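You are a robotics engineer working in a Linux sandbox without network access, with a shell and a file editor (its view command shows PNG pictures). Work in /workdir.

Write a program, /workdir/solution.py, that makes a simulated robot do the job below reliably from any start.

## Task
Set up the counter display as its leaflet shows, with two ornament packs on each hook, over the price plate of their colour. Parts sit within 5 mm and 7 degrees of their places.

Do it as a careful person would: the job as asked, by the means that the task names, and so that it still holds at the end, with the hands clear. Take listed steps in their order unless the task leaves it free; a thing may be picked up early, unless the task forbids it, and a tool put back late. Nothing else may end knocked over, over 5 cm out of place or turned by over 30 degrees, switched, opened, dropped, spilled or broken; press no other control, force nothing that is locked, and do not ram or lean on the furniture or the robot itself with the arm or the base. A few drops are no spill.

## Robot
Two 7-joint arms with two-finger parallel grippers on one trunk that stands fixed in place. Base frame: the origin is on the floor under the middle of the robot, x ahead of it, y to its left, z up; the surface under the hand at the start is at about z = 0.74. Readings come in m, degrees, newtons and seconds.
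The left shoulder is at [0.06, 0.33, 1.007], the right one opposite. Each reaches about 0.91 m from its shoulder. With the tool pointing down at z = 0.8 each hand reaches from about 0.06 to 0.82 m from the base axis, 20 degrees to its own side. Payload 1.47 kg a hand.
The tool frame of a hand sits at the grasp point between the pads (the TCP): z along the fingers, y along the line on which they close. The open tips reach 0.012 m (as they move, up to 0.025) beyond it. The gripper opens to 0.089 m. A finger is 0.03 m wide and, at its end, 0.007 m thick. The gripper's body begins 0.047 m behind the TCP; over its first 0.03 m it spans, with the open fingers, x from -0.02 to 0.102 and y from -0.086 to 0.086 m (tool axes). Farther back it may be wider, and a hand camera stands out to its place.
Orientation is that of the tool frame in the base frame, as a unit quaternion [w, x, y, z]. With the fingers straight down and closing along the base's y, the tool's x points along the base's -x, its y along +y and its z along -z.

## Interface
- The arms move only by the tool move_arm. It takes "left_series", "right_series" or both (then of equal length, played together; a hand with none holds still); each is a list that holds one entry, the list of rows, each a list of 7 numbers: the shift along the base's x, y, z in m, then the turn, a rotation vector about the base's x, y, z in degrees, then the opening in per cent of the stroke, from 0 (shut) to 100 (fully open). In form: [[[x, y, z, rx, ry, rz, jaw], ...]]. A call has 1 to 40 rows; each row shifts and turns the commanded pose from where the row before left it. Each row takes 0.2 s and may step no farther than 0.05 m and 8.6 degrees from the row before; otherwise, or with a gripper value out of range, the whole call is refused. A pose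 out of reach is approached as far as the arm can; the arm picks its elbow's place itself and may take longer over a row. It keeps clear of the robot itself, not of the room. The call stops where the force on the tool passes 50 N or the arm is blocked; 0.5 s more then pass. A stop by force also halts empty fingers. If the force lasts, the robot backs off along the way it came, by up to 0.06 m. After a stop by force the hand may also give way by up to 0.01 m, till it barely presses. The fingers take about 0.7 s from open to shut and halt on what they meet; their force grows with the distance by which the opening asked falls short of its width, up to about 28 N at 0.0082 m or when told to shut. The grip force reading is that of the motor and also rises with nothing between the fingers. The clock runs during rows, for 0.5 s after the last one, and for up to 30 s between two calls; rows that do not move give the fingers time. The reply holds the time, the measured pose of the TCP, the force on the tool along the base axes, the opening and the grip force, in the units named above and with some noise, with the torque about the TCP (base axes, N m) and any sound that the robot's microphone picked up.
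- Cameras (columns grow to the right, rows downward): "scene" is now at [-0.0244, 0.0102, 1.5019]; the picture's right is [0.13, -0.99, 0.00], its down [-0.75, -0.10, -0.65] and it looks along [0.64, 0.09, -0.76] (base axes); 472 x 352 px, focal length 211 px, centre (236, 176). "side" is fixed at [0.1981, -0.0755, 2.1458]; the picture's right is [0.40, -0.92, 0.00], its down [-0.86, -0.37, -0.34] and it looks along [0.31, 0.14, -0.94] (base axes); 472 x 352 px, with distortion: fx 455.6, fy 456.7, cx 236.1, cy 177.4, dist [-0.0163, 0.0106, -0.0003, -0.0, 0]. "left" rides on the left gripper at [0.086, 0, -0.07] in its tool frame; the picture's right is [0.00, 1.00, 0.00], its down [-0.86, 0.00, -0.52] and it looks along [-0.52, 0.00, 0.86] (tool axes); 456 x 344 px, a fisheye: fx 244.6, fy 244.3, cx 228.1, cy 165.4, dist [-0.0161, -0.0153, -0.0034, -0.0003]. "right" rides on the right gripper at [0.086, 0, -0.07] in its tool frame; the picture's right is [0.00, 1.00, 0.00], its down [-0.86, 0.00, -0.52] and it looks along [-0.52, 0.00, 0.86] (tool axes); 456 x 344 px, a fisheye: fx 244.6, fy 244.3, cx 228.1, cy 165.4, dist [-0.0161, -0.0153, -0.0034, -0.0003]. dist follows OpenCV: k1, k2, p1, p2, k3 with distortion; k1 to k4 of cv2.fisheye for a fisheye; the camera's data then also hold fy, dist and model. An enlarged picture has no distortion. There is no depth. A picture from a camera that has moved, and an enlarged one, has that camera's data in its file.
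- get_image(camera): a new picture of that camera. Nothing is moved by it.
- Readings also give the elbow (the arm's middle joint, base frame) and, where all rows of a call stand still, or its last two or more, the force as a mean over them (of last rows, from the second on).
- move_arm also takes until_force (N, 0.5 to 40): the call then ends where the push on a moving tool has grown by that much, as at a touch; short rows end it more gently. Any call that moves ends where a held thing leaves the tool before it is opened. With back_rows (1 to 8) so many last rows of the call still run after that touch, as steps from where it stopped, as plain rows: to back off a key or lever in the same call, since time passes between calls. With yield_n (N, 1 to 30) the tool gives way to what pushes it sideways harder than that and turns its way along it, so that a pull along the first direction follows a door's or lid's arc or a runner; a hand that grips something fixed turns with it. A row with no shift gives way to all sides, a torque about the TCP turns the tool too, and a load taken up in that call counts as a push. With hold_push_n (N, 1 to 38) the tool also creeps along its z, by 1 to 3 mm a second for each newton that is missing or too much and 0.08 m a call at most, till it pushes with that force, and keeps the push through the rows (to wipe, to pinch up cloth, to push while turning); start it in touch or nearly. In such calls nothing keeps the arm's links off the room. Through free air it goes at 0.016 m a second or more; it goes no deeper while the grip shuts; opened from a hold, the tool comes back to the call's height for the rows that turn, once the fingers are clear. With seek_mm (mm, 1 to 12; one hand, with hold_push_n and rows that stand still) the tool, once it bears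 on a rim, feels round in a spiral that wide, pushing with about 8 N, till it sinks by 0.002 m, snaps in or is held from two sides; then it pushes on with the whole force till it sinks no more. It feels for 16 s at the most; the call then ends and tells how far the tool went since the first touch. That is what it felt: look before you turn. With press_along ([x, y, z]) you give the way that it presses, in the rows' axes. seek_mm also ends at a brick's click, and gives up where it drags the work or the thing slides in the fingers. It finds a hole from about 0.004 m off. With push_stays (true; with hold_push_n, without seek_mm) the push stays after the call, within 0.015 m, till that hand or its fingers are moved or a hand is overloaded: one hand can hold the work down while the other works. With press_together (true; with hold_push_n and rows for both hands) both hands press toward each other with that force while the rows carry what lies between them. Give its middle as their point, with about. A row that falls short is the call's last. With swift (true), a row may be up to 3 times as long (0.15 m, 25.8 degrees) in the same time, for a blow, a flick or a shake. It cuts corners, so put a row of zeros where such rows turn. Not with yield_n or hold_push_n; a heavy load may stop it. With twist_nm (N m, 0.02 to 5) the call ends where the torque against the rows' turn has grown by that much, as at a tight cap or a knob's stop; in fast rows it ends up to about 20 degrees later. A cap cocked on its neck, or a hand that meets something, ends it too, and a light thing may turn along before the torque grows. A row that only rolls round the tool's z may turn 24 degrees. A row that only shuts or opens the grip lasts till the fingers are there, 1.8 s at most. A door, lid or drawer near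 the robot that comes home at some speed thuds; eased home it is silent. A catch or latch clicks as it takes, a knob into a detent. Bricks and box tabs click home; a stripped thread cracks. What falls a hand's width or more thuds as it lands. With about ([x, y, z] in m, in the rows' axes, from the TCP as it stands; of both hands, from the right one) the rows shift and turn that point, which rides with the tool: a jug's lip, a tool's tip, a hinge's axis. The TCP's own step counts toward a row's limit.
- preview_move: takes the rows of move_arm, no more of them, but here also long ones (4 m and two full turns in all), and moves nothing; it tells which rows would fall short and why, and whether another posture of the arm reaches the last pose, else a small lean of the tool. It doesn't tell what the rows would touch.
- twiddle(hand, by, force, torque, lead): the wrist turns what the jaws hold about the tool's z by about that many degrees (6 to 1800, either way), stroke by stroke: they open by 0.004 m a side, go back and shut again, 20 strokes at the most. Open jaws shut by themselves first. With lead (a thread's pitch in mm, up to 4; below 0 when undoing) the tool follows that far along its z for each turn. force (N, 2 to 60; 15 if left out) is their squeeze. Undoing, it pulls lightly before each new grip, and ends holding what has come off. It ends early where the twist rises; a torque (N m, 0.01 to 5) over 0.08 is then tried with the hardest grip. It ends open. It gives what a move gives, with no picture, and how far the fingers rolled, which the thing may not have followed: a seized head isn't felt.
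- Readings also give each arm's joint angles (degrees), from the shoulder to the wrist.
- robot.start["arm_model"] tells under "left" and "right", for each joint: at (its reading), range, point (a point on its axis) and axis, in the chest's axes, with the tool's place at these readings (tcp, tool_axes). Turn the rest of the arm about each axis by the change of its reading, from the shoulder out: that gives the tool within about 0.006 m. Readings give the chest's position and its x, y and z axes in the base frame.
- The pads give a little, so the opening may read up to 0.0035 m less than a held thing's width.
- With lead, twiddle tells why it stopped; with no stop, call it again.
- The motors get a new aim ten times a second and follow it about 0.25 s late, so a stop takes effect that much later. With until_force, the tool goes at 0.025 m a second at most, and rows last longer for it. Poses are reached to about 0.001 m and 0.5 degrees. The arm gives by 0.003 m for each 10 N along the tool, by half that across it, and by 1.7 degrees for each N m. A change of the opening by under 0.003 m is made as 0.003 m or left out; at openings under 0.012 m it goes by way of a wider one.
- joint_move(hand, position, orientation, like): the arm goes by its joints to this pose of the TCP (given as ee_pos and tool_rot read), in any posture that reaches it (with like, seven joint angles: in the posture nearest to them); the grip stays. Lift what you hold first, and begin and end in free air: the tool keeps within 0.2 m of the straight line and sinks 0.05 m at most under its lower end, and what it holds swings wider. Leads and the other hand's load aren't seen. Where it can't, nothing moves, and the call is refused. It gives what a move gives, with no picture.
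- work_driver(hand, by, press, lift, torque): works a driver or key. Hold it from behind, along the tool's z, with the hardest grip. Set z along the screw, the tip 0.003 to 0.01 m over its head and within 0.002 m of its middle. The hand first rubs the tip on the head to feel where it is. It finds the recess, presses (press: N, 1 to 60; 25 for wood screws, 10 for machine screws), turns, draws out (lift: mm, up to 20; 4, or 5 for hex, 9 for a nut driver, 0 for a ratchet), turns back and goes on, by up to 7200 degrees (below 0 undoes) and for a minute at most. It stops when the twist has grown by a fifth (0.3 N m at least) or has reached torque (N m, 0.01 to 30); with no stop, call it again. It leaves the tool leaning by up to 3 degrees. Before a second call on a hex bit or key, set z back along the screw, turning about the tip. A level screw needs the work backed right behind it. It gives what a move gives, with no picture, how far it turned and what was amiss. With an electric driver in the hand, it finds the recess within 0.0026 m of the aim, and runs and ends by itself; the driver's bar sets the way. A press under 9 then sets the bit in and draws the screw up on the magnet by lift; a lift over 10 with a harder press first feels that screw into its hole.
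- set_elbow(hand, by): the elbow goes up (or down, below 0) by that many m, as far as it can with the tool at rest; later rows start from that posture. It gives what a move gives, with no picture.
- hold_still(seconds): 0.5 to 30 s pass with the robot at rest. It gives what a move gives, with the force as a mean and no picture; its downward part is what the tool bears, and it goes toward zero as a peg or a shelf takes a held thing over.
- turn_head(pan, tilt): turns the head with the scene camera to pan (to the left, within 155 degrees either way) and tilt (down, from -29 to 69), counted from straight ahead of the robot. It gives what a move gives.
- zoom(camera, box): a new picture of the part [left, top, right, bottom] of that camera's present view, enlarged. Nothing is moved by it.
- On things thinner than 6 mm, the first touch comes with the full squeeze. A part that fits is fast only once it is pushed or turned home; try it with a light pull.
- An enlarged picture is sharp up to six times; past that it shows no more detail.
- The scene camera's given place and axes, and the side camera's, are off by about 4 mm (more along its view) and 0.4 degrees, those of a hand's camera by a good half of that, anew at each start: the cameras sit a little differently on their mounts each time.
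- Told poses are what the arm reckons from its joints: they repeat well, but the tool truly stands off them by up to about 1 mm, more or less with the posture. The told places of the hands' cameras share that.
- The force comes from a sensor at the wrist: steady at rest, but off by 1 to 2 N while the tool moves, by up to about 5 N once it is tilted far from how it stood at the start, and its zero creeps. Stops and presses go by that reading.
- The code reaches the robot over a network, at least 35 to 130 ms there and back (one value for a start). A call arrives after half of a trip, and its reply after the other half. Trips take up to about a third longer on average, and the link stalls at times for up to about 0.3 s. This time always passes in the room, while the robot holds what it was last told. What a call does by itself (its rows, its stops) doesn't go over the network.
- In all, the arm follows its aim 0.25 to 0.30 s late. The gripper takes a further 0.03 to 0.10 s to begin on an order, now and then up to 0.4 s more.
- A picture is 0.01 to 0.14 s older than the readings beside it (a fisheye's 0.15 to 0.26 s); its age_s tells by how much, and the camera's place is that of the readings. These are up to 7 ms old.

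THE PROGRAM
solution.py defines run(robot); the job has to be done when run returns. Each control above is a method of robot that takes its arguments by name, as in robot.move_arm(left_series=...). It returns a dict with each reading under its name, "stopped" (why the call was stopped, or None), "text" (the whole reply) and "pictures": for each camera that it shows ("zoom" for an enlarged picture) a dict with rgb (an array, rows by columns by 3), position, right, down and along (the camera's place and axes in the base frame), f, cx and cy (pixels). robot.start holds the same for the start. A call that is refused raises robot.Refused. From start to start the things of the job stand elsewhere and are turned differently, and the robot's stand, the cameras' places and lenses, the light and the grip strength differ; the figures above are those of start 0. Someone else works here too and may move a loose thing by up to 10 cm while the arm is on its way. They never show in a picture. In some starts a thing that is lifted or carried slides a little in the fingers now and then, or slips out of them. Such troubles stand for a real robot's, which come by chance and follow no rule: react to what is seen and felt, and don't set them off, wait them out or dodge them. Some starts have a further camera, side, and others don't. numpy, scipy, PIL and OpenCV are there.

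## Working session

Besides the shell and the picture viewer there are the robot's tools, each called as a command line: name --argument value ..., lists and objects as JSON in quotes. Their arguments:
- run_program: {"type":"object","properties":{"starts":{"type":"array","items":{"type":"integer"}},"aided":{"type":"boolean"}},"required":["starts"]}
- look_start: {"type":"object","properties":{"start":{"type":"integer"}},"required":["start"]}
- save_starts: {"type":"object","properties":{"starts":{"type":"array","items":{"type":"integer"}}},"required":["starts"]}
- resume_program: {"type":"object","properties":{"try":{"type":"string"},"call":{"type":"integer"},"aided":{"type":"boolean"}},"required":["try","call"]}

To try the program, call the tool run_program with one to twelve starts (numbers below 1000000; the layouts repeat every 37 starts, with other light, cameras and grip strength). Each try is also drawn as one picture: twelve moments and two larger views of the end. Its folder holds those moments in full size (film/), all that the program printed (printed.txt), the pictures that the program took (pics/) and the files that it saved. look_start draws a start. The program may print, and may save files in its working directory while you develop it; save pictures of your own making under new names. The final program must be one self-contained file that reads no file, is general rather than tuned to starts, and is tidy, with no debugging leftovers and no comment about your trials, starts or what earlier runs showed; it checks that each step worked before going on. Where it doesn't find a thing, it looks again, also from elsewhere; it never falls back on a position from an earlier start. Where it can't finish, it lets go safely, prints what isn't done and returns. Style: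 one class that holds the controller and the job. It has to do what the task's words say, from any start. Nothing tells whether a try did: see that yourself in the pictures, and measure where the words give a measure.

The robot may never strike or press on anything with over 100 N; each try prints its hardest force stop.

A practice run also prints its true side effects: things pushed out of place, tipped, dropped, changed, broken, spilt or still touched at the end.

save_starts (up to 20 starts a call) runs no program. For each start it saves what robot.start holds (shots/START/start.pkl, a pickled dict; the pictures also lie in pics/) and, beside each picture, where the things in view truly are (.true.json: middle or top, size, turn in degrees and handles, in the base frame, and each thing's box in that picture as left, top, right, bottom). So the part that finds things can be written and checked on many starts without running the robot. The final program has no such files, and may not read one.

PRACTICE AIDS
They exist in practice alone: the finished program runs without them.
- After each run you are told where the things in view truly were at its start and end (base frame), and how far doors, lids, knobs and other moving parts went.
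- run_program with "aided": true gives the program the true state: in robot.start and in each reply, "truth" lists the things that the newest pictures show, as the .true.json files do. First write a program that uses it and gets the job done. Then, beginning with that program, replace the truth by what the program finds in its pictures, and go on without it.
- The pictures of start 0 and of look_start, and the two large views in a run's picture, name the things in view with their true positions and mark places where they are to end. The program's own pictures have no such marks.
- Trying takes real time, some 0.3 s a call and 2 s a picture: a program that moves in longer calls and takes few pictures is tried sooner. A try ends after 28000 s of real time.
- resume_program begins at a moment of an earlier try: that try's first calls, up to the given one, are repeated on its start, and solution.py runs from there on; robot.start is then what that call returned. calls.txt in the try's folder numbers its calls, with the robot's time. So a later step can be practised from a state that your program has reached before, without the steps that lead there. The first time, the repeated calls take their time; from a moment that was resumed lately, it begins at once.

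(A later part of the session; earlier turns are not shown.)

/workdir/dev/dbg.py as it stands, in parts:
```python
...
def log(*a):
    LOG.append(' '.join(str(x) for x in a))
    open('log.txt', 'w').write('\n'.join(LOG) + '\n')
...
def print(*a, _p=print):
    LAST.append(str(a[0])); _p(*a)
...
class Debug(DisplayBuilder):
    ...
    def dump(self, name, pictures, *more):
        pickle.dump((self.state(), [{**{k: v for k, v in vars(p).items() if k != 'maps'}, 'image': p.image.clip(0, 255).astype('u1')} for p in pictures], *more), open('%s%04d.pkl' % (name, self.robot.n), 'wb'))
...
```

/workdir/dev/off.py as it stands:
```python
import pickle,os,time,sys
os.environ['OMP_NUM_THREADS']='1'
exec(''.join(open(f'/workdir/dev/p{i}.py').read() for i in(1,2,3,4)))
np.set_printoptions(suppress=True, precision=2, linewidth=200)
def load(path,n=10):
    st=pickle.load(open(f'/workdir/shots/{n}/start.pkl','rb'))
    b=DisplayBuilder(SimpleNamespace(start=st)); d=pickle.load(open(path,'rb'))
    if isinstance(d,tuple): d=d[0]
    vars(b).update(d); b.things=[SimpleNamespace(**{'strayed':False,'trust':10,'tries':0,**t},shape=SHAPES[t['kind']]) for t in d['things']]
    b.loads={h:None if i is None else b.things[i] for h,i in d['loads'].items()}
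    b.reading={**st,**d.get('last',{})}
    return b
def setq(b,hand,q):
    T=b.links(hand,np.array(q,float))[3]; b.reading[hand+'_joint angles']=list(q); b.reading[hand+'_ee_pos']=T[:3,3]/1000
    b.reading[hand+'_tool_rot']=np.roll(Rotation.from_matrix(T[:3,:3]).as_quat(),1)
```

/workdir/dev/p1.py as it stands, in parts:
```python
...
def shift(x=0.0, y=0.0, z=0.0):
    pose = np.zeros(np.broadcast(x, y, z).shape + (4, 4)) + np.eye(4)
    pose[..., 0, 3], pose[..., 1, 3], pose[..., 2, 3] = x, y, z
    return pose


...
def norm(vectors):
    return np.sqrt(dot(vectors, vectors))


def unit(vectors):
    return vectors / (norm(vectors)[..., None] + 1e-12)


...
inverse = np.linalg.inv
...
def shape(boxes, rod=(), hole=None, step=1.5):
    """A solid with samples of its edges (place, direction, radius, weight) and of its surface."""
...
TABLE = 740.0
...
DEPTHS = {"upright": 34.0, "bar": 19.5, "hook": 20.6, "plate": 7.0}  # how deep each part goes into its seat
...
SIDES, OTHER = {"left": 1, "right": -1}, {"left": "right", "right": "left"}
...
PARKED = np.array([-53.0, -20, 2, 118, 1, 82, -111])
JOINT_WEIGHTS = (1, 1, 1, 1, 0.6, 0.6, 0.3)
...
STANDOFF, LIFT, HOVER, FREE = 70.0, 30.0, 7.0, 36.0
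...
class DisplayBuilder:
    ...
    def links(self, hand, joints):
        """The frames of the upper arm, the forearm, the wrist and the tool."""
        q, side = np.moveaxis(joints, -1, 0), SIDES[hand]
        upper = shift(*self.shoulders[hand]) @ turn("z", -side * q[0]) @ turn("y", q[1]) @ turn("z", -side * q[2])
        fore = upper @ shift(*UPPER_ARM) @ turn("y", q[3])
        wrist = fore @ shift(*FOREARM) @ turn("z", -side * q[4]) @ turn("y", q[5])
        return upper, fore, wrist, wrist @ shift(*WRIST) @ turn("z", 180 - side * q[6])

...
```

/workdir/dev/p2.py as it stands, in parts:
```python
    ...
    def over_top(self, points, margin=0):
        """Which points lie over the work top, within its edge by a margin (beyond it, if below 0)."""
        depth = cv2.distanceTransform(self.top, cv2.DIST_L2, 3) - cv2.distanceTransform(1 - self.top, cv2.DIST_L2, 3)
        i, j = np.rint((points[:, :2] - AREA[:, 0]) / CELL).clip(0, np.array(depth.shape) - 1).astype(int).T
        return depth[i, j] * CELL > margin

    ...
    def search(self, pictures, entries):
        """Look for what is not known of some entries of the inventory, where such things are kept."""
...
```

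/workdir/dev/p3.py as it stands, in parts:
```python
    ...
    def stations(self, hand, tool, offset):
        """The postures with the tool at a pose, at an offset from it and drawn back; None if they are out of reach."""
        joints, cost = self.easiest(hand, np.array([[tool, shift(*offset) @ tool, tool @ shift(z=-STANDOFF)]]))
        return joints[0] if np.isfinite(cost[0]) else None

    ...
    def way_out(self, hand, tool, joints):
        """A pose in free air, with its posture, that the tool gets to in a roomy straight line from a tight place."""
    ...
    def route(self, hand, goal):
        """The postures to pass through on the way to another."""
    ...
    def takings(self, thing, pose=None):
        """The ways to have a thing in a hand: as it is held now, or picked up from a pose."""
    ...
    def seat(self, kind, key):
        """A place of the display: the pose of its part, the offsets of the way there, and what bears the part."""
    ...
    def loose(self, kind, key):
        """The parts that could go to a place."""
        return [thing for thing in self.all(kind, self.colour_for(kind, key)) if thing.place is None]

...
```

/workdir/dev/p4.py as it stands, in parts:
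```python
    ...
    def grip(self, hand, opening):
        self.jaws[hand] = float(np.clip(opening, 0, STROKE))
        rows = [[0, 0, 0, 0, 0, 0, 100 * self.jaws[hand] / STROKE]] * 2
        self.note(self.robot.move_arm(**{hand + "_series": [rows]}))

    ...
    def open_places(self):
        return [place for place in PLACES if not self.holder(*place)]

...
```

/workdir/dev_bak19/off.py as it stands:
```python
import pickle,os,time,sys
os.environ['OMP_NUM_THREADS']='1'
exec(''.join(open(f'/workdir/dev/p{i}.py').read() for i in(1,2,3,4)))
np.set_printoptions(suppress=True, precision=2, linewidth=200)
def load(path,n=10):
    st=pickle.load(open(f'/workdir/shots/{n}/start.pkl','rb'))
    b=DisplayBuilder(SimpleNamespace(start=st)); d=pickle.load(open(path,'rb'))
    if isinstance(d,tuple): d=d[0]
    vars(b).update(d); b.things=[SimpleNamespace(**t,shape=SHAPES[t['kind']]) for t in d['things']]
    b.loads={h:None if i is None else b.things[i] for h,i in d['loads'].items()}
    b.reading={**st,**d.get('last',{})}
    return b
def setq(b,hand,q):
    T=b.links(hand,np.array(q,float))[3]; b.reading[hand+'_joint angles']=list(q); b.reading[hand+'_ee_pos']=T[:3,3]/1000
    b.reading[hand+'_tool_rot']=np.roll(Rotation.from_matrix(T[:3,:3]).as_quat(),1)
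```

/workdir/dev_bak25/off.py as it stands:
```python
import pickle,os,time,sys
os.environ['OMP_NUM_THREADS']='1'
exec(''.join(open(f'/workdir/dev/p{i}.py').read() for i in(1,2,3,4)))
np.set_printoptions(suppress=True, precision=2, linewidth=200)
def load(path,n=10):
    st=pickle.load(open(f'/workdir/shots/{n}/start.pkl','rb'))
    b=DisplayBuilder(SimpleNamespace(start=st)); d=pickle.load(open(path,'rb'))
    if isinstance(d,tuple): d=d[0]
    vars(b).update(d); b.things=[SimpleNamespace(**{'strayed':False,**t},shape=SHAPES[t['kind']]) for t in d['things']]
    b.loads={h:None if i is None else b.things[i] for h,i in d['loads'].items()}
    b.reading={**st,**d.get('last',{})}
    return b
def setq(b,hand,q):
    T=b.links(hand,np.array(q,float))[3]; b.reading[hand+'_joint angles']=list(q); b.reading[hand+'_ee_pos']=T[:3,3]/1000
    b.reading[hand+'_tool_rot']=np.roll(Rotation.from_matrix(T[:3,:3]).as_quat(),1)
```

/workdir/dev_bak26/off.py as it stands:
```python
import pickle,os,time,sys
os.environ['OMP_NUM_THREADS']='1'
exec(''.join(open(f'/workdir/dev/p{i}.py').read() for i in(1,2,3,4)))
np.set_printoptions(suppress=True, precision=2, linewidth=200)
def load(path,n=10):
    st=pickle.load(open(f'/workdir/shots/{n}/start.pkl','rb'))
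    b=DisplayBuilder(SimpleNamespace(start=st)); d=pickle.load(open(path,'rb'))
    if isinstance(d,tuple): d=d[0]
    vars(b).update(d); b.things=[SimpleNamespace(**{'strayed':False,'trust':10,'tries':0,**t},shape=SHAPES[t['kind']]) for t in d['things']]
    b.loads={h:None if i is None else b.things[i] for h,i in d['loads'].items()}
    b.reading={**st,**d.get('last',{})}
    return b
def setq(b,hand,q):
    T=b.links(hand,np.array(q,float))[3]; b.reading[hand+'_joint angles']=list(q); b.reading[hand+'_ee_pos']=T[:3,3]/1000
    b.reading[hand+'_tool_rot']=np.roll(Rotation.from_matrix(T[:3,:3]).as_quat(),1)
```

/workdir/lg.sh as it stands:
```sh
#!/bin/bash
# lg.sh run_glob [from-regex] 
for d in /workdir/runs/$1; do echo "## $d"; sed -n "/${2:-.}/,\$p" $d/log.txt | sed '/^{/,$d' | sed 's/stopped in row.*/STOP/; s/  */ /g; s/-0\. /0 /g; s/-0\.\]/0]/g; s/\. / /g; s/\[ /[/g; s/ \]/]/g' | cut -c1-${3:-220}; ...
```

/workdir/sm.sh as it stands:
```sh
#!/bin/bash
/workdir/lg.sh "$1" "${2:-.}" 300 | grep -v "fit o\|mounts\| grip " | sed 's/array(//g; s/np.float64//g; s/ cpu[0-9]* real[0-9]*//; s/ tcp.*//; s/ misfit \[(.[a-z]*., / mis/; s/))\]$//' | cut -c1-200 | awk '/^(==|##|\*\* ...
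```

run_program --starts '[123,126,127,128,129,131,133,134]'

```text
start 123: the program ran to its end; ended at 1271 s after 764 calls; force stops 0; side effects: none; picture: runs/027_start123/film.png
truly, at the start (base frame, m): display base middle [0.672, -0.023, 0.763], turned -79.0 degrees; slotted upright middle [0.694, 0.32, 0.82], turned -89.0 degrees; slotted upright middle [0.696, 0.25, 0.82], turned 91.0 degrees; notched crossbar middle [0.434, -0.05, 0.751], turned -93.0 degrees; bar hook middle [0.645, 0.415, 0.755], turned -107.0 degrees; snowflake ornament pack middle [0.547, -0.025, 0.778], turned -92.0 degrees; snowflake ornament pack middle [0.548, -0.234, 0.778], turned 83.0 degrees; price plate middle [0.61, 0.283, 0.76], turned -89.0 degrees; bar hook middle [0.486, 0.229, 0.755], turned -65.0 degrees; penguin ornament pack middle [0.676, -0.236, 0.778], turned 65.0 degrees; penguin ornament pack middle [0.593, -0.337, 0.778], turned -165.0 degrees; price plate middle [0.65, 0.284, 0.76], turned -89.0 degrees; bar hook middle [0.491, 0.337, 0.755], turned 87.0 degrees; star ornament pack middle [0.769, -0.274, 0.778], turned -42.0 degrees; star ornament pack middle [0.494, -0.217, 0.778], turned -48.0 degrees; price plate middle [0.57, 0.282, 0.76], turned -89.0 degrees
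truly, at the end (base frame, m): display base middle [0.672, -0.023, 0.763], turned -79.0 degrees; slotted upright middle [0.735, -0.141, 0.827], turned 101.0 degrees; slotted upright middle [0.686, 0.11, 0.827], turned -79.0 degrees; notched crossbar middle [0.71, -0.016, 0.893], turned 101.0 degrees; bar hook middle [0.69, -0.096, 0.896], turned -79.0 degrees; snowflake ornament pack middle [0.67, 0.052, 0.853], turned 101.0 degrees; snowflake ornament pack middle [0.649, 0.048, 0.852], turned -79.0 degrees; price plate middle [0.604, 0.04, 0.767], turned 100.0 degrees; bar hook middle [0.676, -0.023, 0.896], turned -79.0 degrees; penguin ornament pack middle [0.663, -0.026, 0.852], turned 100.0 degrees; penguin ornament pack middle [0.684, -0.022, 0.853], turned 101.0 degrees; price plate middle [0.618, -0.034, 0.767], turned -79.0 degrees; bar hook middle [0.662, 0.051, 0.896], turned -79.0 degrees; star ornament pack middle [0.696, -0.095, 0.853], turned -79.0 degrees; star ornament pack middle [0.678, -0.099, 0.852], turned -79.0 degrees; price plate middle [0.633, -0.107, 0.767], turned -79.0 degrees
Setback: the left arm did not reach its posture: it took another.
The display is set up.
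END #764 pics 240 t1271 cpu319 real1925

start 126: the program ran to its end; ended at 2512 s after 1203 calls; force stops 0; side effects: none; picture: runs/027_start126/film.png
truly, at the start (base frame, m): display base middle [0.643, -0.031, 0.763], turned -82.0 degrees; slotted upright middle [0.681, 0.233, 0.82], turned -92.0 degrees; slotted upright middle [0.678, 0.163, 0.82], turned 88.0 degrees; notched crossbar middle [0.462, -0.03, 0.755], turned -86.0 degrees; bar hook middle [0.815, 0.269, 0.755], turned 119.0 degrees; snowflake ornament pack middle [0.465, -0.217, 0.778], turned 163.0 degrees; snowflake ornament pack middle [0.717, -0.222, 0.778], turned -81.0 degrees; price plate middle [0.594, 0.201, 0.76], turned -92.0 degrees; bar hook middle [0.679, 0.348, 0.755], turned -77.0 degrees; penguin ornament pack middle [0.682, -0.3, 0.778], turned -158.0 degrees; penguin ornament pack middle [0.693, -0.367, 0.778], turned -128.0 degrees; price plate middle [0.634, 0.2, 0.76], turned -92.0 degrees; bar hook middle [0.543, 0.363, 0.755], turned 49.0 degrees; star ornament pack middle [0.532, -0.247, 0.778], turned -60.0 degrees; star ornament pack middle [0.595, -0.342, 0.778], turned -65.0 degrees; price plate middle [0.554, 0.203, 0.76], turned -92.0 degrees
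truly, at the end (base frame, m): display base middle [0.643, -0.031, 0.763], turned -82.0 degrees; slotted upright middle [0.665, 0.101, 0.827], turned -82.0 degrees; slotted upright middle [0.699, -0.152, 0.827], turned 98.0 degrees; notched crossbar middle [0.681, -0.026, 0.893], turned 98.0 degrees; bar hook middle [0.637, 0.043, 0.896], turned -82.0 degrees; snowflake ornament pack middle [0.644, 0.044, 0.853], turned 97.0 degrees; snowflake ornament pack middle [0.623, 0.041, 0.852], turned -82.0 degrees; price plate middle [0.579, 0.036, 0.767], turned 97.0 degrees; bar hook middle [0.647, -0.031, 0.896], turned -82.0 degrees; penguin ornament pack middle [0.634, -0.033, 0.852], turned -82.0 degrees; penguin ornament pack middle [0.654, -0.03, 0.853], turned 97.0 degrees; price plate middle [0.589, -0.039, 0.767], turned -82.0 degrees; bar hook middle [0.657, -0.105, 0.896], turned -82.0 degrees; star ornament pack middle [0.641, -0.107, 0.851], turned -82.0 degrees; star ornament pack middle [0.665, -0.104, 0.853], turned -83.0 degrees; price plate middle [0.599, -0.113, 0.767], turned -82.0 degrees
Setback: no bar is found.
Setback: no bar is found.
Setback: the hook slipped out of the left hand.
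The display is set up.
END #1203 pics 400 t2511 cpu1144 real3665

start 127: the program ran to its end; ended at 1586 s after 997 calls; force stops 0; side effects: stand red on the floor; picture: runs/027_start127/film.png
truly, at the start (base frame, m): display base middle [0.642, 0.012, 0.763], turned -105.0 degrees; slotted upright middle [0.732, 0.333, 0.82], turned -84.0 degrees; slotted upright middle [0.74, 0.263, 0.82], turned 96.0 degrees; notched crossbar middle [0.438, -0.026, 0.751], turned -90.0 degrees; bar hook middle [0.465, 0.339, 0.755], turned -41.0 degrees; snowflake ornament pack middle [0.699, -0.272, 0.778], turned 87.0 degrees; snowflake ornament pack middle [0.628, -0.202, 0.778], turned -96.0 degrees; price plate middle [0.652, 0.289, 0.76], turned -84.0 degrees; bar hook middle [0.523, 0.427, 0.755], turned -64.0 degrees; penguin ornament pack middle [0.642, -0.286, 0.778], turned -44.0 degrees; penguin ornament pack middle [0.569, -0.271, 0.778], turned 130.0 degrees; price plate middle [0.691, 0.293, 0.76], turned -84.0 degrees; bar hook middle [0.487, 0.21, 0.755], turned -116.0 degrees; star ornament pack middle [0.545, -0.213, 0.778], turned -38.0 degrees; star ornament pack middle [0.568, -0.321, 0.778], turned 9.0 degrees; price plate middle [0.612, 0.284, 0.76], turned -84.0 degrees
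truly, at the end (base frame, m): display base middle [0.642, 0.012, 0.763], turned -105.0 degrees; slotted upright middle [0.714, 0.125, 0.827], turned -105.0 degrees; slotted upright middle [0.648, -0.122, 0.827], turned 75.0 degrees; notched crossbar middle [0.681, 0.002, 0.893], turned 75.0 degrees; bar hook middle [0.647, 0.01, 0.897], turned -105.0 degrees; snowflake ornament pack middle [0.673, 0.081, 0.854], turned 76.0 degrees; snowflake ornament pack middle [0.652, 0.086, 0.852], turned -105.0 degrees; price plate middle [0.608, 0.098, 0.767], turned 76.0 degrees; bar hook middle [0.629, -0.062, 0.897], turned -105.0 degrees; penguin ornament pack middle [-0.119, -0.347, 0.009], turned 44.0 degrees; penguin ornament pack middle [0.654, 0.008, 0.854], turned -105.0 degrees; price plate middle [0.589, 0.025, 0.767], turned -105.0 degrees; bar hook middle [0.667, 0.082, 0.896], turned -105.0 degrees; star ornament pack middle [0.545, -0.213, 0.778], turned -38.0 degrees; star ornament pack middle [0.635, -0.063, 0.854], turned 76.0 degrees; price plate middle [0.57, -0.047, 0.767], turned -105.0 degrees
Setback: the pack slipped out of the right hand.
Setback: no pack is found.
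Setback: no pack is found.
Setback: no pack is found.
Setback: no pack is found.
Setback: no pack is found.
END #997 pics 415 t1586 cpu492 real2313

start 128: the program ran to its end; ended at 1061 s after 646 calls; force stops 0; side effects: none; picture: runs/027_start128/film.png
truly, at the start (base frame, m): display base middle [0.621, 0.055, 0.763], turned -101.0 degrees; slotted upright middle [0.69, 0.346, 0.82], turned -86.0 degrees; slotted upright middle [0.694, 0.276, 0.82], turned 94.0 degrees; notched crossbar middle [0.485, 0.075, 0.755], turned -94.0 degrees; bar hook middle [0.509, 0.274, 0.755], turned 3.0 degrees; snowflake ornament pack middle [0.42, -0.009, 0.778], turned 56.0 degrees; snowflake ornament pack middle [0.846, -0.162, 0.778], turned 90.0 degrees; price plate middle [0.607, 0.306, 0.76], turned -86.0 degrees; bar hook middle [0.735, 0.432, 0.755], turned 71.0 degrees; penguin ornament pack middle [0.525, -0.203, 0.778], turned -52.0 degrees; penguin ornament pack middle [0.636, -0.259, 0.778], turned -72.0 degrees; price plate middle [0.647, 0.308, 0.76], turned -86.0 degrees; bar hook middle [0.592, 0.421, 0.755], turned 50.0 degrees; star ornament pack middle [0.456, -0.162, 0.778], turned 176.0 degrees; star ornament pack middle [0.599, -0.168, 0.778], turned 40.0 degrees; price plate middle [0.567, 0.303, 0.76], turned -86.0 degrees
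truly, at the end (base frame, m): display base middle [0.621, 0.055, 0.763], turned -101.0 degrees; slotted upright middle [0.635, -0.078, 0.827], turned 79.0 degrees; slotted upright middle [0.684, 0.173, 0.827], turned -101.0 degrees; notched crossbar middle [0.658, 0.048, 0.893], turned 79.0 degrees; bar hook middle [0.639, 0.127, 0.896], turned -101.0 degrees; snowflake ornament pack middle [0.646, 0.126, 0.853], turned 79.0 degrees; snowflake ornament pack middle [0.627, 0.13, 0.852], turned 79.0 degrees; price plate middle [0.582, 0.14, 0.767], turned 79.0 degrees; bar hook middle [0.624, 0.054, 0.896], turned -101.0 degrees; penguin ornament pack middle [0.611, 0.057, 0.852], turned -101.0 degrees; penguin ornament pack middle [0.631, 0.053, 0.853], turned 79.0 degrees; price plate middle [0.567, 0.065, 0.767], turned -101.0 degrees; bar hook middle [0.61, -0.02, 0.896], turned -101.0 degrees; star ornament pack middle [0.618, -0.021, 0.853], turned -101.0 degrees; star ornament pack middle [0.596, -0.017, 0.852], turned 79.0 degrees; price plate middle [0.553, -0.007, 0.767], turned -101.0 degrees
The display is set up.
END #646 pics 217 t1060 cpu224 real1568

start 129: the program ran to its end; ended at 1628 s after 912 calls; force stops 0; side effects: none; picture: runs/027_start129/film.png
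truly, at the start (base frame, m): display base middle [0.637, 0.024, 0.763], turned -90.0 degrees; slotted upright middle [0.636, 0.321, 0.82], turned -91.0 degrees; slotted upright middle [0.635, 0.251, 0.82], turned 89.0 degrees; notched crossbar middle [0.477, -0.017, 0.755], turned -92.0 degrees; bar hook middle [0.741, 0.122, 0.755], turned 21.0 degrees; snowflake ornament pack middle [0.87, -0.307, 0.778], turned 78.0 degrees; snowflake ornament pack middle [0.589, -0.296, 0.778], turned 85.0 degrees; price plate middle [0.55, 0.288, 0.76], turned -91.0 degrees; bar hook middle [0.453, 0.222, 0.755], turned -25.0 degrees; penguin ornament pack middle [0.502, -0.199, 0.778], turned -178.0 degrees; penguin ornament pack middle [0.51, -0.256, 0.778], turned 103.0 degrees; price plate middle [0.59, 0.287, 0.76], turned -91.0 degrees; bar hook middle [0.54, 0.059, 0.755], turned -175.0 degrees; star ornament pack middle [0.453, -0.29, 0.778], turned -122.0 degrees; star ornament pack middle [0.685, -0.273, 0.778], turned 76.0 degrees; price plate middle [0.51, 0.289, 0.76], turned -91.0 degrees
truly, at the end (base frame, m): display base middle [0.637, 0.024, 0.763], turned -90.0 degrees; slotted upright middle [0.677, 0.152, 0.827], turned -90.0 degrees; slotted upright middle [0.677, -0.105, 0.827], turned 90.0 degrees; notched crossbar middle [0.676, 0.023, 0.893], turned 90.0 degrees; bar hook middle [0.642, 0.023, 0.896], turned -90.0 degrees; snowflake ornament pack middle [0.628, 0.098, 0.852], turned -90.0 degrees; snowflake ornament pack middle [0.648, 0.098, 0.853], turned -91.0 degrees; price plate middle [0.582, 0.099, 0.767], turned 90.0 degrees; bar hook middle [0.642, -0.052, 0.896], turned -90.0 degrees; penguin ornament pack middle [0.649, 0.023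, 0.853], turned -90.0 degrees; penguin ornament pack middle [0.628, 0.023, 0.852], turned 90.0 degrees; price plate middle [0.583, 0.024, 0.767], turned 90.0 degrees; bar hook middle [0.642, 0.098, 0.896], turned -90.0 degrees; star ornament pack middle [0.625, -0.052, 0.852], turned 91.0 degrees; star ornament pack middle [0.646, -0.052, 0.853], turned 90.0 degrees; price plate middle [0.583, -0.051, 0.767], turned -90.0 degrees
Setback: the bar slipped out of the left hand.
Setback: the hook slipped out of the right hand.
Setback: the pack slipped out of the right hand.
The display is set up.
END #912 pics 303 t1627 cpu468 real2344

start 131: the program ran to its end; ended at 1107 s after 657 calls; force stops 0; side effects: none; picture: runs/027_start131/film.png
truly, at the start (base frame, m): display base middle [0.675, -0.02, 0.763], turned -83.0 degrees; slotted upright middle [0.696, 0.275, 0.82], turned -103.0 degrees; slotted upright middle [0.68, 0.206, 0.82], turned 77.0 degrees; notched crossbar middle [0.465, -0.039, 0.755], turned -89.0 degrees; bar hook middle [0.604, 0.363, 0.755], turned -98.0 degrees; snowflake ornament pack middle [0.791, -0.296, 0.778], turned -120.0 degrees; snowflake ornament pack middle [0.552, -0.092, 0.778], turned 73.0 degrees; price plate middle [0.605, 0.259, 0.76], turned -103.0 degrees; bar hook middle [0.847, 0.324, 0.755], turned 42.0 degrees; penguin ornament pack middle [0.495, -0.334, 0.778], turned 134.0 degrees; penguin ornament pack middle [0.54, -0.242, 0.778], turned -105.0 degrees; price plate middle [0.644, 0.25, 0.76], turned -103.0 degrees; bar hook middle [0.522, 0.086, 0.755], turned -11.0 degrees; star ornament pack middle [0.596, -0.307, 0.778], turned -90.0 degrees; star ornament pack middle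 [0.683, -0.353, 0.778], turned -153.0 degrees; price plate middle [0.566, 0.268, 0.76], turned -103.0 degrees
truly, at the end (base frame, m): display base middle [0.675, -0.02, 0.763], turned -83.0 degrees; slotted upright middle [0.729, -0.142, 0.827], turned 97.0 degrees; slotted upright middle [0.7, 0.112, 0.827], turned -83.0 degrees; notched crossbar middle [0.713, -0.015, 0.893], turned 97.0 degrees; bar hook middle [0.688, -0.094, 0.896], turned -83.0 degrees; snowflake ornament pack middle [0.677, 0.055, 0.853], turned -83.0 degrees; snowflake ornament pack middle [0.658, 0.053, 0.852], turned -83.0 degrees; price plate middle [0.612, 0.049, 0.767], turned 96.0 degrees; bar hook middle [0.671, 0.055, 0.896], turned -83.0 degrees; penguin ornament pack middle [0.685, -0.018, 0.853], turned -84.0 degrees; penguin ornament pack middle [0.665, -0.02, 0.852], turned -83.0 degrees; price plate middle [0.621, -0.026, 0.767], turned -84.0 degrees; bar hook middle [0.679, -0.019, 0.896], turned -83.0 degrees; star ornament pack middle [0.674, -0.096, 0.852], turned -82.0 degrees; star ornament pack middle [0.694, -0.094, 0.853], turned 97.0 degrees; price plate middle [0.63, -0.1, 0.767], turned -84.0 degrees
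The display is set up.
END #657 pics 211 t1106 cpu271 real1676

start 133: the program ran to its end; ended at 1629 s after 877 calls; force stops 0; side effects: none; picture: runs/027_start133/film.png
truly, at the start (base frame, m): display base middle [0.685, 0.022, 0.763], turned -90.0 degrees; slotted upright middle [0.711, 0.29, 0.82], turned -84.0 degrees; slotted upright middle [0.718, 0.221, 0.82], turned 96.0 degrees; notched crossbar middle [0.516, -0.012, 0.755], turned -84.0 degrees; bar hook middle [0.847, 0.284, 0.755], turned 109.0 degrees; snowflake ornament pack middle [0.555, -0.306, 0.778], turned 38.0 degrees; snowflake ornament pack middle [0.594, -0.206, 0.778], turned 73.0 degrees; price plate middle [0.63, 0.247, 0.76], turned -84.0 degrees; bar hook middle [0.531, 0.275, 0.755], turned -2.0 degrees; penguin ornament pack middle [0.71, -0.272, 0.778], turned -101.0 degrees; penguin ornament pack middle [0.655, -0.206, 0.778], turned -88.0 degrees; price plate middle [0.67, 0.251, 0.76], turned -84.0 degrees; bar hook middle [0.52, 0.398, 0.755], turned 117.0 degrees; star ornament pack middle [0.775, -0.159, 0.778], turned 12.0 degrees; star ornament pack middle [0.578, 0.084, 0.778], turned -102.0 degrees; price plate middle [0.59, 0.244, 0.76], turned -84.0 degrees
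truly, at the end (base frame, m): display base middle [0.685, 0.022, 0.763], turned -90.0 degrees; slotted upright middle [0.725, 0.15, 0.827], turned -90.0 degrees; slotted upright middle [0.724, -0.106, 0.827], turned 90.0 degrees; notched crossbar middle [0.724, 0.021, 0.893], turned 90.0 degrees; bar hook middle [0.689, -0.053, 0.896], turned -90.0 degrees; snowflake ornament pack middle [0.675, 0.097, 0.852], turned -90.0 degrees; snowflake ornament pack middle [0.696, 0.097, 0.853], turned 89.0 degrees; price plate middle [0.63, 0.096, 0.767], turned 90.0 degrees; bar hook middle [0.689, 0.021, 0.896], turned -90.0 degrees; penguin ornament pack middle [0.675, 0.021, 0.852], turned -90.0 degrees; penguin ornament pack middle [0.697, 0.022, 0.853], turned 90.0 degrees; price plate middle [0.63, 0.021, 0.767], turned -90.0 degrees; bar hook middle [0.689, 0.097, 0.896], turned -90.0 degrees; star ornament pack middle [0.697, -0.053, 0.853], turned -90.0 degrees; star ornament pack middle [0.673, -0.053, 0.852], turned -90.0 degrees; price plate middle [0.63, -0.053, 0.767], turned -90.0 degrees
Setback: something is in the way of the upright.
Setback: something is in the way of the upright.
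Setback: something is in the way of the upright.
Setback: the upright slipped out of the left hand.
Setback: the hook slipped out of the left hand.
Setback: the left arm did not reach its posture: stopped (left hand): the held thing left the tool; the commanded pose is now the measured one.
The display is set up.
END #877 pics 287 t1629 cpu454 real2364

start 134: the program ran to its end; ended at 1150 s after 726 calls; force stops 0; side effects: none; picture: runs/027_start134/film.png
truly, at the start (base frame, m): display base middle [0.658, 0.065, 0.763], turned -101.0 degrees; slotted upright middle [0.732, 0.356, 0.82], turned -89.0 degrees; slotted upright middle [0.733, 0.286, 0.82], turned 91.0 degrees; notched crossbar middle [0.534, -0.08, 0.751], turned -89.0 degrees; bar hook middle [0.536, 0.376, 0.755], turned -18.0 degrees; snowflake ornament pack middle [0.652, -0.144, 0.778], turned -95.0 degrees; snowflake ornament pack middle [0.653, -0.261, 0.778], turned -167.0 degrees; price plate middle [0.648, 0.32, 0.76], turned -89.0 degrees; bar hook middle [0.642, 0.434, 0.755], turned -142.0 degrees; penguin ornament pack middle [0.59, -0.218, 0.778], turned 120.0 degrees; penguin ornament pack middle [0.481, -0.221, 0.778], turned -158.0 degrees; price plate middle [0.688, 0.32, 0.76], turned -89.0 degrees; bar hook middle [0.495, 0.226, 0.755], turned 76.0 degrees; star ornament pack middle [0.465, -0.283, 0.778], turned -37.0 degrees; star ornament pack middle [0.471, -0.124, 0.778], turned 83.0 degrees; price plate middle [0.608, 0.319, 0.76], turned -89.0 degrees
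truly, at the end (base frame, m): display base middle [0.658, 0.065, 0.763], turned -101.0 degrees; slotted upright middle [0.721, 0.183, 0.827], turned -101.0 degrees; slotted upright middle [0.672, -0.068, 0.827], turned 79.0 degrees; notched crossbar middle [0.695, 0.058, 0.893], turned 79.0 degrees; bar hook middle [0.675, 0.138, 0.896], turned -101.0 degrees; snowflake ornament pack middle [0.683, 0.136, 0.853], turned -102.0 degrees; snowflake ornament pack middle [0.662, 0.141, 0.851], turned 79.0 degrees; price plate middle [0.618, 0.15, 0.767], turned 79.0 degrees; bar hook middle [0.647, -0.009, 0.896], turned -101.0 degrees; penguin ornament pack middle [0.669, 0.063, 0.853], turned -100.0 degrees; penguin ornament pack middle [0.648, 0.067, 0.851], turned -101.0 degrees; price plate middle [0.604, 0.076, 0.767], turned -101.0 degrees; bar hook middle [0.661, 0.064, 0.896], turned -101.0 degrees; star ornament pack middle [0.633, -0.007, 0.851], turned -101.0 degrees; star ornament pack middle [0.654, -0.011, 0.853], turned -101.0 degrees; price plate middle [0.589, 0.002, 0.767], turned -101.0 degrees
The display is set up.
END #726 pics 235 t1150 cpu237 real1669
```

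```bash
cd /workdir; ./sm.sh "027_start127" | grep -n "" | sed -n '12,19p' | cut -c1-700; echo; ./sm.sh "027_start133" | sed -n '2,14p' | cut -c1-520
```

```text
12:== #346 t611 plate blue | pick left plate [651 289 745.] w 4 tilt 30 cost 3.1 | carry 2 top 891  | mis0.4, 0.8)] True
13:== #381 t676 plate red | pick left plate [692 293 745.] w 46 tilt 30 cost 8.2 | carry 2 top 820  | #411 stop1.5 1.0  | mis1.3, 0.4)] True
14:== #416 t737 plate green | pick left plate [612 285 745.] w 4 tilt 15 cost 3.5 | carry 2 top 949  | SLIDE 5.2 | #444 stop1.5 1.5  | mis0.8, 2.0)] True
15:== #449 t797 pack ('blue', 0) | pick right pack [699 -273 740.] w 44 tilt 15 cost 3.3 | carry 3 top 1005  | mis1.2, 2.1)] True
16:== #490 t868 pack ('red', 0) | pick right pack [641 -285 740.] w 44 tilt 15 cost 2.2 | carry 2 top 1055 
17:** #505 SETBACK Setback: the pack slipped out of the right hand [[300.0, 619.0, 1082.0], [550.0, -98.0, 1073.0]] | shares ba 0.87/0.66 up 0.85/0.48 up 0.93/0.49 ba 0.86/0.50 ho 0.91/0.61 ho 0.87/0.65 ho 0.88/0.66 pl 0.92/0.54 pl 0.94/0.54 pl 0.93/0.55 pa 0.86/0.70 | mis0.6, 0.3), ('up', 0.5, 1.3), ('ba', 0.4, 4.1), ('ho', 1.0, 3.4), ('ho', 0.7, 2.4), ('ho', 1.3, 1.3), ('pl', 0.4, 1.8), ('pl', 0.4, 2.4), ('pl', 0.3, 1.4), ('pa', 1.8, 2.7)] True |search o56 missing [('pack', 'red')] weak [] | PIN o58 pack [551 -232 762.] -> [569 -271 777.] up [0 0 1.] merit 0.90 cpu 17 | PIN o59 pack [592 40 774.] -> [603 22 747.] up [-0.03 -0.59 -0.81] merit 0.38 cpu 23
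18:== #598 t1040 pack ('red', 0) | pick right pack [570 -272 740.] w 44 tilt 0 cost 5.4 | carry 2 top 930  | mis1.0, 1.9)] True
19:== #635 t1123 pack ('green', 0) | pick right pack [569 -321 740.] w 44 tilt 0 cost 2.4 | carry 2 top 958  | #669 stop1.5 2.5  | mis0.8, 1.7)] True

## /workdir/runs/027_start133 |search o1 missing [('pack', 'blue'), ('pack', 'red'), ('pack', 'green'), ('upright', 'pale'), ('plate', 'blue'), ('plate', 'red'), ('plate', 'green'), ('hook', 'dark'), ('bar', None)] weak [] |search o5 missing [] weak [] | aside pack [525 175.] up [0 0 1.] | pick right pack [775 -159 740.] w 18 tilt 15 cost 5.5 | carry 3 top 885  | #100 stop2.5 5.0 
== #105 t174 upright -1 | pick left upright [711 290 745.] w 20 tilt 15 cost 1.9 | carry 2 top 903  | #124 stop4 23.6 
** #132 SETBACK Setback: something is in the way of the upright [[717.0, 149.0, 960.0], [575.0, 148.0, 908.0]] | carry 2 top 921  | #138 stop4 16.0 
** #144 SETBACK Setback: something is in the way of the upright [[624.0, 348.0, 984.0], [645.0, 211.0, 960.0]] | carry 1 top 922  | #148 stop4 15.8  | SLIDE 3.7
** #154 SETBACK Setback: something is in the way of the upright [[625.0, 347.0, 983.0], [626.0, 175.0, 1042.0]] | carry 1 top 922  | #158 stop4 17.5  | SLIDE inf | misfit [] True |search o19 missing [] weak []
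== #178 t318 upright -1 | carry 2 top 911  | #181 stop4 24.3  | SLIDE inf
== #187 t337 upright -1 | #188 stop4 24.2  | SLIDE 29.6
== #195 t348 upright -1 | SLIDE 9.6
== #203 t360 upright -1 | carry 2 top 940  | #216 stop2.5 4.6 
== #226 t410 upright -1 | pick left upright [627 375 740.] w 20 tilt 15 cost 1.9 | carry 2 top 928  | #252 stop1.5 2.3  | mis0.9, 0.1)] True
== #257 t474 upright 1 | pick left upright [719 221 745.] w 20 tilt 30 cost 3.0 | carry 2 top 897 
** #273 SETBACK Setback: the upright slipped out of the left hand [[784.0, 79.0, 921.0], [300.0, -619.0, 1083.0]] | misfit [] True |search o32 missing [('upright', 'pale')] weak [] | PIN o34 upright [712 70 762.] -> [712 71 762.] up [0.01 1 0] merit 0.87 cpu 23 | ORIENT upright [-127 127 0] trust 0>6 | trust 6>22
== #313 t596 upright 1 | pick right upright [787 67 762.] w 20 tilt 15 cost 3.1 | carry 2 top 930  | mis0.9, 0.6)] True
```

```bash
cd /workdir; ./sm.sh "027_start126" | sed -n '1,16p' | cut -c1-900; echo; ./sm.sh "027_start123" | grep -B1 -A1 SETBACK | cut -c1-500
```

```text
## /workdir/runs/027_start126 |search o1 missing [('pack', 'blue'), ('pack', 'red'), ('pack', 'green'), ('upright', 'pale'), ('plate', 'blue'), ('plate', 'red'), ('plate', 'green'), ('hook', 'dark'), ('bar', None)] weak [] |search o5 missing [('hook', 'dark'), ('bar', None)] weak [] | PIN o7 hook [714 355 755.] -> [714 357 754.] up [-0.02 0.02 1] merit 0.69 cpu 20 | PIN o8 hook [785 251 755.] -> [787 252 753.] up [0 0 1.] merit 0.72 cpu 20 | PIN o9 bar [802 659 743.] -> [795 651 746.] up [0 -0.86 -0.5] merit 0.65 cpu 14 | PIN o10 bar [805 9 743.] -> [808 25 742.] up [0 0.95 0.31] merit 0.58 cpu 17 | PIN o11 bar [806 -135 743.] -> [803 -119 757.] up [0.03 0.99 0.15] merit 0.62 cpu 19 | PIN o12 bar [806 -40 743.] -> [805 -10 739.]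 up [0 0.99 -0.12] merit 0.64 cpu 17 | PIN o13 bar [926 -132 751.] -> [923 -153 730.] up [0.11 0.83 -0.55] merit 0.53 cpu 15 | PIN o14 bar [623 -439 751.] -> [640
== #258 t636 upright -1 | pick left upright [681 232 745.] w 20 tilt 0 cost 1.7 | carry 3 top 937  | mis0.7, 0.4)] True
== #292 t724 upright 1 | pick right upright [678 162 745.] w 20 tilt 30 cost 3.1 | carry 3 top 913  | #325 stop1.5 1.9  | mis0.4, 0.2)] True
== #330 t817 bar 0
** #330 SETBACK Setback: no bar is found [[529.0, -104.0, 909.0], [657.0, -158.0, 956.0]] | misfit [] True |search o26 missing [('bar', None)] weak [] | PIN o28 bar [960 -147 743.] -> [952 -92 740.] up [-0.8 0.39 -0.46] merit 0.94 cpu 13 | PIN o29 bar [679 261 751.] -> [695 257 740.] up [0 0.19 -0.98] merit 0.41 cpu 24 | PIN o30 bar [1015 -237 743.] -> [999 -218 739.] up [0.01 -0.83 -0.56] merit 0.50 cpu 13 | PIN o31 bar [939 -239 751.] -> [927 -252 738.] up [0.05 -1 -0.08] merit 0.42 cpu 16
== #444 t1102 bar 0
** #444 SETBACK Setback: no bar is found [[299.0, 619.0, 1083.0], [300.0, -619.0, 1083.0]] | misfit [] True |search o33 missing [('bar', None)] weak [] | PIN o35 bar [462 -30 755.] -> [461 -31 754.] up [0 0 1.] merit 0.86 cpu 18
== #491 t1182 bar 0 | pick left bar [461 -31 744.] w 6 tilt 15 cost 2.7 | carry 2 top 949  | #521 stop1.5 19.1  | #524 stop1.5 20.2  | #527 stop1.5 19.4  | #530 stop1.5 19.7  | #533 stop1.5 20.8  | #536 stop1.5 1.1  | mis0.9, 1.2)] True
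== #541 t1293 hook blue | aside hook [475 125.] up [0 0 1.] | pick left hook [713 355 740.] w 12.5 tilt 15 cost 6.0 | carry 2 top 833  | #563 stop2.5 5.0 
== #568 t1355 hook blue | pick left hook [478 123 740.] w 12.5 tilt 15 cost 3.5 | carry 2 top 955 
** #581 SETBACK Setback: the hook slipped out of the left hand [[581.0, 77.0, 906.0], [300.0, -619.0, 1082.0]] | shares ba 0.86/0.69 up 0.93/0.53 up 0.93/0.48 ba 0.83/0.63 | mis0.3, 0.7), ('up', 0.5, 0.5), ('ba', 0.7, 3.9)] True |search o45 missing [('hook', 'dark')] weak [] | PIN o47 hook [515 95 748.] -> [515 95 747.] up [1 0.09 -0.01] merit 0.73 cpu 19
== #609 t1437 hook blue | aside hook [491 141.] up [1 0.1 0] | pick right hook [501 100 749.] w 12.5 tilt 5 cost 14.1 | carry 1 top 795  | #630 stop2.5 5.1 
== #635 t1515 hook blue | aside hook [525 25.] up [0 0 1.] | pick left hook [785 252 740.] w 12.5 tilt 15 cost 6.4 | carry 2 top 995  | SLIDE 4.5 | #661 stop2.5 2.8 
== #666 t1587 hook blue | pick left hook [527 26 740.] w 12.5 tilt 0 cost 3.5 | carry 2 top 956  | #693 stop1.5 2.6  | mis1.2, 0.3)] True
== #699 t1652 hook red | aside hook [525 -75.] up [0 0 1.] | pick left hook [492 142 748.] w 12.5 tilt 30 cost 10.4 | carry 1 top 794  | #721 stop2.5 3.8 

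== #196 t343 hook blue | pick left hook [457 339 740.] w 12.5 tilt 15 cost 3.7 | carry 1 top 1007  | REFUSED joint_move it found no way there; nothing moved | from l [108 -10 -103 141 -37 44 120.] to [80 7 -71 114 -19 53 59.] [588 296 996.] | swing off l [80 7 -71 114 -19 53 59.] [116 -15 -98 112 -43 63 75.] | REFUSED joint_move it found no way there; nothing moved | from l [116 -15 -98 112 -43 63 75.] to [51 23 -39 88 -1 62 -3.] [655 171 1016.]
** #212 SETBACK Setback: the left arm did not reach its posture: it took another [[654.0, 170.0, 1016.0], [300.0, -619.0, 1083.0]] | carry 1 top 1066 edge | shares ba 0.91/0.75 up 0.87/0.49 up 0.82/0.48 ba 0.85/0.63 | mis0.9, 0.9), ('up', 0.4, 0.4), ('ba', 0.8, 3.6)] True |search o21 missing [] weak []
== #228 t403 hook blue | carry 2 top 956 edge | #247 stop1.5 2.6  | mis0.3, 0.7)] True
```

```bash
cd /workdir; cat > slips.py <<'E'
import re,glob,sys,numpy as np
rows=[]
for f in sorted(glob.glob('/workdir/runs/0[23]*_start*/log.txt')):
    L=open(f).read().splitlines()
    for i,l in enumerate(L):
        m=re.search(r'SETBACK Setback: the (\w+) slipped out of the (\w+) hand\. (.*)',l)
        if not m: continue
        p=np.array(eval(m[3])[m[2]=='right']); land=None
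        for k in L[i+1:]:
            if k.startswith('=='): break
            q=re.search(r'PIN o\d+ (\w+) \[.*\] -> \[(.*?)\].*merit ([\d.]+)',k)
            if q and q[1]==m[1] and float(q[3])>0.62: land=np.array(q[2].split(),float); break
        drop=any('DROP' in k for k in L[i-3:i])
        rows.append((p[2],f[14:26],m[1],p,drop,None if land is None else (land-p)[:2]))
for r in sorted(rows,key=lambda r:r[0]): print(r[1],r[2],r[3],'D'*r[4],r[5],'' if r[5] is None else round(np.hypot(*r[5])))
E
python3 slips.py; grep -h -B3 "carry" runs/027*/log.txt | grep "pick\|carry" | awk '/pick/{k=$3} /carry/{n[k]++; a[k]=a[k]" "$4} END{for(k in a) print k, a[k]}'
```

```text
024_start44/ plate [392. 100. 811.]  [-24.   1.] 24
027_start129 hook [456. 246. 814.]  [ 33. -30.] 45
027_start133 hook [ 525. -174.  815.]  [-15. -18.] 23
026_start4/l plate [505.  14. 858.] D [2. 9.] 9
021_start43/ hook [526. 183. 873.]  None 
021_start41/ plate [471. -81. 874.]  None 
024_start2/l pack [ 412. -100.  893.]  [-64. 132.] 147
024_start43/ plate [564. 129. 894.]  [-81.  -4.] 81
026_start3/l pack [581.  68. 895.] D [-44.  -5.] 44
027_start129 pack [519.  75. 896.]  [-34.  48.] 59
026_start13/ plate [530. 126. 905.] D [-90.  -5.] 90
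027_start129 bar [502. -56. 905.]  [-14.  19.] 24
027_start126 hook [581.  77. 906.]  [-66.  18.] 68
024_start2/l plate [434.  89. 914.] D [ 18. -15.] 23
025_start11/ pack [592. -62. 920.] D [-26.  42.] 49
025_start11/ hook [642. 195. 921.]  [-24.  -6.] 25
027_start133 upright [784.  79. 921.]  [-72.  -8.] 72
021_start44/ hook [667. 175. 947.]  None 
025_start5/l plate [600.  78. 948.] D [  7. -47.] 48
025_start19/ upright [633. -66. 956.]  [ 45. -28.] 53
025_start19/ upright [633. 123. 959.]  [ -6. -59.] 59
024_start7/l upright [549.  43. 961.] D [ 1. 68.] 68
025_start7/l upright [549.  43. 961.] D [119.  68.] 137
026_start7/l upright [551.  44. 961.] D [ 6. 82.] 82
026_start9/l upright [674. 257. 961.] D [ 61. -10.] 62
025_start13/ upright [576.  37. 962.] D [-15. 100.] 101
025_start5/l hook [743.  46. 962.]  [-102.   15.] 103
026_start13/ upright [575.  38. 962.] D [ 142. -137.] 197
026_start4/l upright [628.  55. 962.] D [ -6. -82.] 82
026_start3/l upright [ 711. -102.  966.]  [-65.  36.] 74
025_start21/ bar [598. -22. 973.] D None 
026_start7/l hook [550. -11. 974.] D None 
025_start11/ hook [718.  94. 976.] D [-85. -96.] 128
025_start3/l bar [605.  61. 982.] D [ 47. -15.] 49
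026_start19/ hook [510. -22. 983.] D [-59. 396.] 400
026_start21/ bar [ 609. -123.  989.] D [36. 28.] 46
025_start5/l hook [738.  49. 990.] D [-133.  131.] 187
025_start21/ plate [ 581.   17. 1002.] D [287. 629.] 691
024_start45/ hook [ 585.   42. 1025.]  [-17. -93.] 95
026_start21/ plate [ 513.  128. 1039.] D [357. 549.] 655
026_start3/l bar [ 595.  -40. 1043.] D [-19.  -8.] 21
027_start127 pack [ 550.  -98. 1073.]  [  19. -173.] 174
024_start2/l pack [ 559.  -95. 1090.] D [ 44. -38.] 58
025_start9/l upright [ 647.  377. 1114.] D [ -6. 146.] 146
hook  1007 1066 956 956 834 956 833 955 795 995 956 794 956 971 956 992 833 956 973 983 1002 840 955 955 802 962 957 956 978 998 957 1010 961 956 956 820 1047
plate  892 880 886 852 828 888 891 820 949 832 820 974 837 863 915 850 833 990 898 882 897 857 815 806
upright  898 992 950 937 913 1009 898 898 993 930 898 949 897 1068 903 921 922 922 911 940 928 897 930 947 898
pack  881 879 938 888 881 876 879 1002 876 884 901 876 1005 1055 930 958 881 876 1042 937 1018 882 882 975 881 879 997 882 870 879 879 1066 953 879 879 876 876 885 906 1066 886 906 893 879 879 884 884 921 876 881
bar  949 951 880 950 941 950 950 964
```

```bash
cd /workdir/dev; cat t_carry.py; grep -h "carry" -B1 ../runs/027_start1{23,28,31,34}/log.txt | grep -c carry; grep "joint_move" ../runs/027_start128/calls.txt | head -12 | cut -c1-220; tail -24 ../runs/027_start128/log.txt | head -3 | cut -c1-300
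```

```text
exec(open('/workdir/dev/off.py').read())
import glob
for d in sys.argv[1:]:
  out=[]
  for path in sorted(glob.glob(f'/workdir/runs/{d}/state*.pkl')):
    b=load(path)
    if any(b.loads.values()) or not b.open_places(): continue
    for h in SIDES: setq(b,h,PARKED)
    kind,key=b.open_places()[0]; pose,pth,_=b.seat(kind,key)
    if not b.loose(kind,key): continue
    plan=min((b.plan(b.takings(p),pose,pth) for p in b.loose(kind,key)),key=lambda o:o.cost)
    if np.isinf(plan.cost): continue
    h,t=plan.hand,plan.thing; tool=t.pose@plan.frame; up=shift(z=max(LIFT,DEPTHS.get(kind,0)+HOVER))@tool
    q=b.easiest(h,np.array([[tool,up,tool@shift(z=-STANDOFF)]]))[0][0,1]; setq(b,h,q); b.reading[h+'_opening']=plan.width/1000
    t.grip=inverse(plan.frame); t.width=plan.width; b.loads[h]=t
    g,q=b.way_out(h,b.tool(h),q); setq(b,h,q)
    tool=plan.target@plan.frame; J=b.easiest(h,np.array([[tool,shift(*pth[0])@tool,tool@shift(z=-STANDOFF)]]))[0]
    goal=b.way_out(h,shift(*pth[0]+6*unit(pth[0]-pth[1]))@tool,J[0,1])[1]
    t0=time.time(); r=b.route(h,goal); dt=time.time()-t0
    Q=np.vstack([np.linspace(a,c,12) for a,c in zip(r,r[1:])]); s=b.links(h,Q)[3]@t.grip@np.r_[t.shape.middle,1]
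    out.append('%s %d %.0f/%.0f/%.0f%s %.0fs'%(kind[:2],len(r)-1,s[0,2],s[:,2].max(),s[-1,2],'E'*int((~b.over_top(s,50)).any()),dt))
  print(d,' | '.join(out))
64
1 10.0 s joint_move
2 12.6 s joint_move
15 25.9 s joint_move
16 28.9 s joint_move
19 33.5 s joint_move
20 36.5 s joint_move
23 39.6 s joint_move
24 41.3 s joint_move
27 45.1 s joint_move
36 49.5 s joint_move
45 54.2 s joint_move
46 56.8 s joint_move
  shares ba 0.87/1.02 up 0.88/0.96 up 0.89/0.95 ba 0.79/0.97 ho 0.83/1.25 ho 0.87/1.26 ho 0.75/1.24 pl 0.55/1.44 pl 0.93/0.96 pl 0.51/1.45 pa 0.81/1.09 pa 0.81/1.17 pa 0.77/1.16 pa 0.81/1.43 pa 0.79/1.36 pa 0.78/1.44
  fit o75 base 0.87/1.02 [-0.2  1.1 -0.2  0.   0.  -0. ] wob [1.7 0.6]
  misfit [('up', 1.3, 0.9), ('up', 1.1, 0.9), ('ba', 0.8, 4.3), ('ho', 0.7, 3.9), ('ho', 0.4, 3.1), ('ho', 0.4, 0.5), ('pl', 5.3, 5.6), ('pl', 0.5, 2.4), ('pl', 3.8, 3.4), ('pa', 1.2, 1.8), ('pa', 1.2, 1.2), ('pa', 2.2, 0.5), ('pa', 4.8, 3.2), ('pa', 2.5, 2.1), ('pa', 2.9, 1.7)] True
```

```bash
cd /workdir/dev; cat > t_cmk.py <<'E'
exec(open('/workdir/dev/off.py').read())
import glob
P=[]
for d in sys.argv[2:]:
  for path in sorted(glob.glob(f'/workdir/runs/{d}/state*.pkl')):
    b=load(path); b.visits=[]
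    if any(b.loads.values()) or not b.open_places(): continue
    for h in SIDES: setq(b,h,PARKED)
    kind,key=b.open_places()[0]; pose,pth,_=b.seat(kind,key)
    if not b.loose(kind,key): continue
    plan=min((b.plan(b.takings(p),pose,pth) for p in b.loose(kind,key)),key=lambda o:o.cost)
    if np.isinf(plan.cost): continue
    h,t=plan.hand,plan.thing
    P.append((path,h,[x is t for x in b.things].index(True),plan.frame,plan.width,plan.target,pth))
pickle.dump(P,open(sys.argv[1],'wb')); print(len(P))
E
(python3 t_cmk.py carry_a.pkl 027_start127 027_start123 027_start134 & python3 t_cmk.py carry_b.pkl 027_start129 027_start131 026_start21 024_start58; wait)
cat > t_carry.py <<'E'
exec(open('/workdir/dev/off.py').read())
R=[];T=[];out=[];N=[]
for path,h,i,frame,width,target,pth in pickle.load(open(sys.argv[1],'rb')):
    b=load(path); b.visits=[]; b.chance=np.random.default_rng(1)
    for x in SIDES: setq(b,x,PARKED)
    t=b.things[i]; kind=t.kind; tool=t.pose@frame; up=shift(z=max(LIFT,DEPTHS.get(kind,0)+HOVER))@tool
    q=b.stations(h,tool,up[:3,3]-tool[:3,3])[1]; setq(b,h,q); b.reading[h+'_opening']=width/1000
    t.grip=inverse(frame); t.width=width; b.loads[h]=t
    g,q=b.way_out(h,b.tool(h),q); setq(b,h,q)
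    tool=target@frame; J=b.stations(h,tool,pth[0])
    goal=b.way_out(h,*b.way_out(h,shift(*pth[0]+6*unit(pth[0]-pth[1]))@tool,J[1]))[1]
    t0=time.time()
    try: r=b.route(h,goal)
    except Setback: out.append('FAIL'); continue
    T.append(time.time()-t0)
    Q=np.vstack([np.linspace(a,c,2+int(norm((a-c)*JOINT_WEIGHTS)/3)) for a,c in zip(r,r[1:])]); s=b.links(h,Q)[3]@t.grip@np.r_[t.shape.middle,1]
    R.append(np.mean(((s[:,2]-TABLE)/300)**4*0.4)); N.append((len(r)-1,len(Q)))
    out.append('%s%d %.0f/%.0f/%.0f%s'%(kind[:2],len(r)-1,s[0,2],s[:,2].max(),s[-1,2],'E'*int((~b.over_top(s,50)).any())))
if len(sys.argv)>2: print(' | '.join(out))
print('risk %.4f max %.3f cpu %.1f max %.1f'%(np.mean(R),max(R),np.mean(T),max(T)),'legs,steps',np.mean(N,0),out.count('FAIL'))
E
(python3 t_carry.py carry_a.pkl v > /tmp/a.txt & python3 t_carry.py carry_b.pkl v > /tmp/b.txt; wait); cat /tmp/a.txt /tmp/b.txt
```

```text
46
44
Still running in the background as job /tmp/bash_jobs.1000/8941ef41c749 (pid 10157).
```

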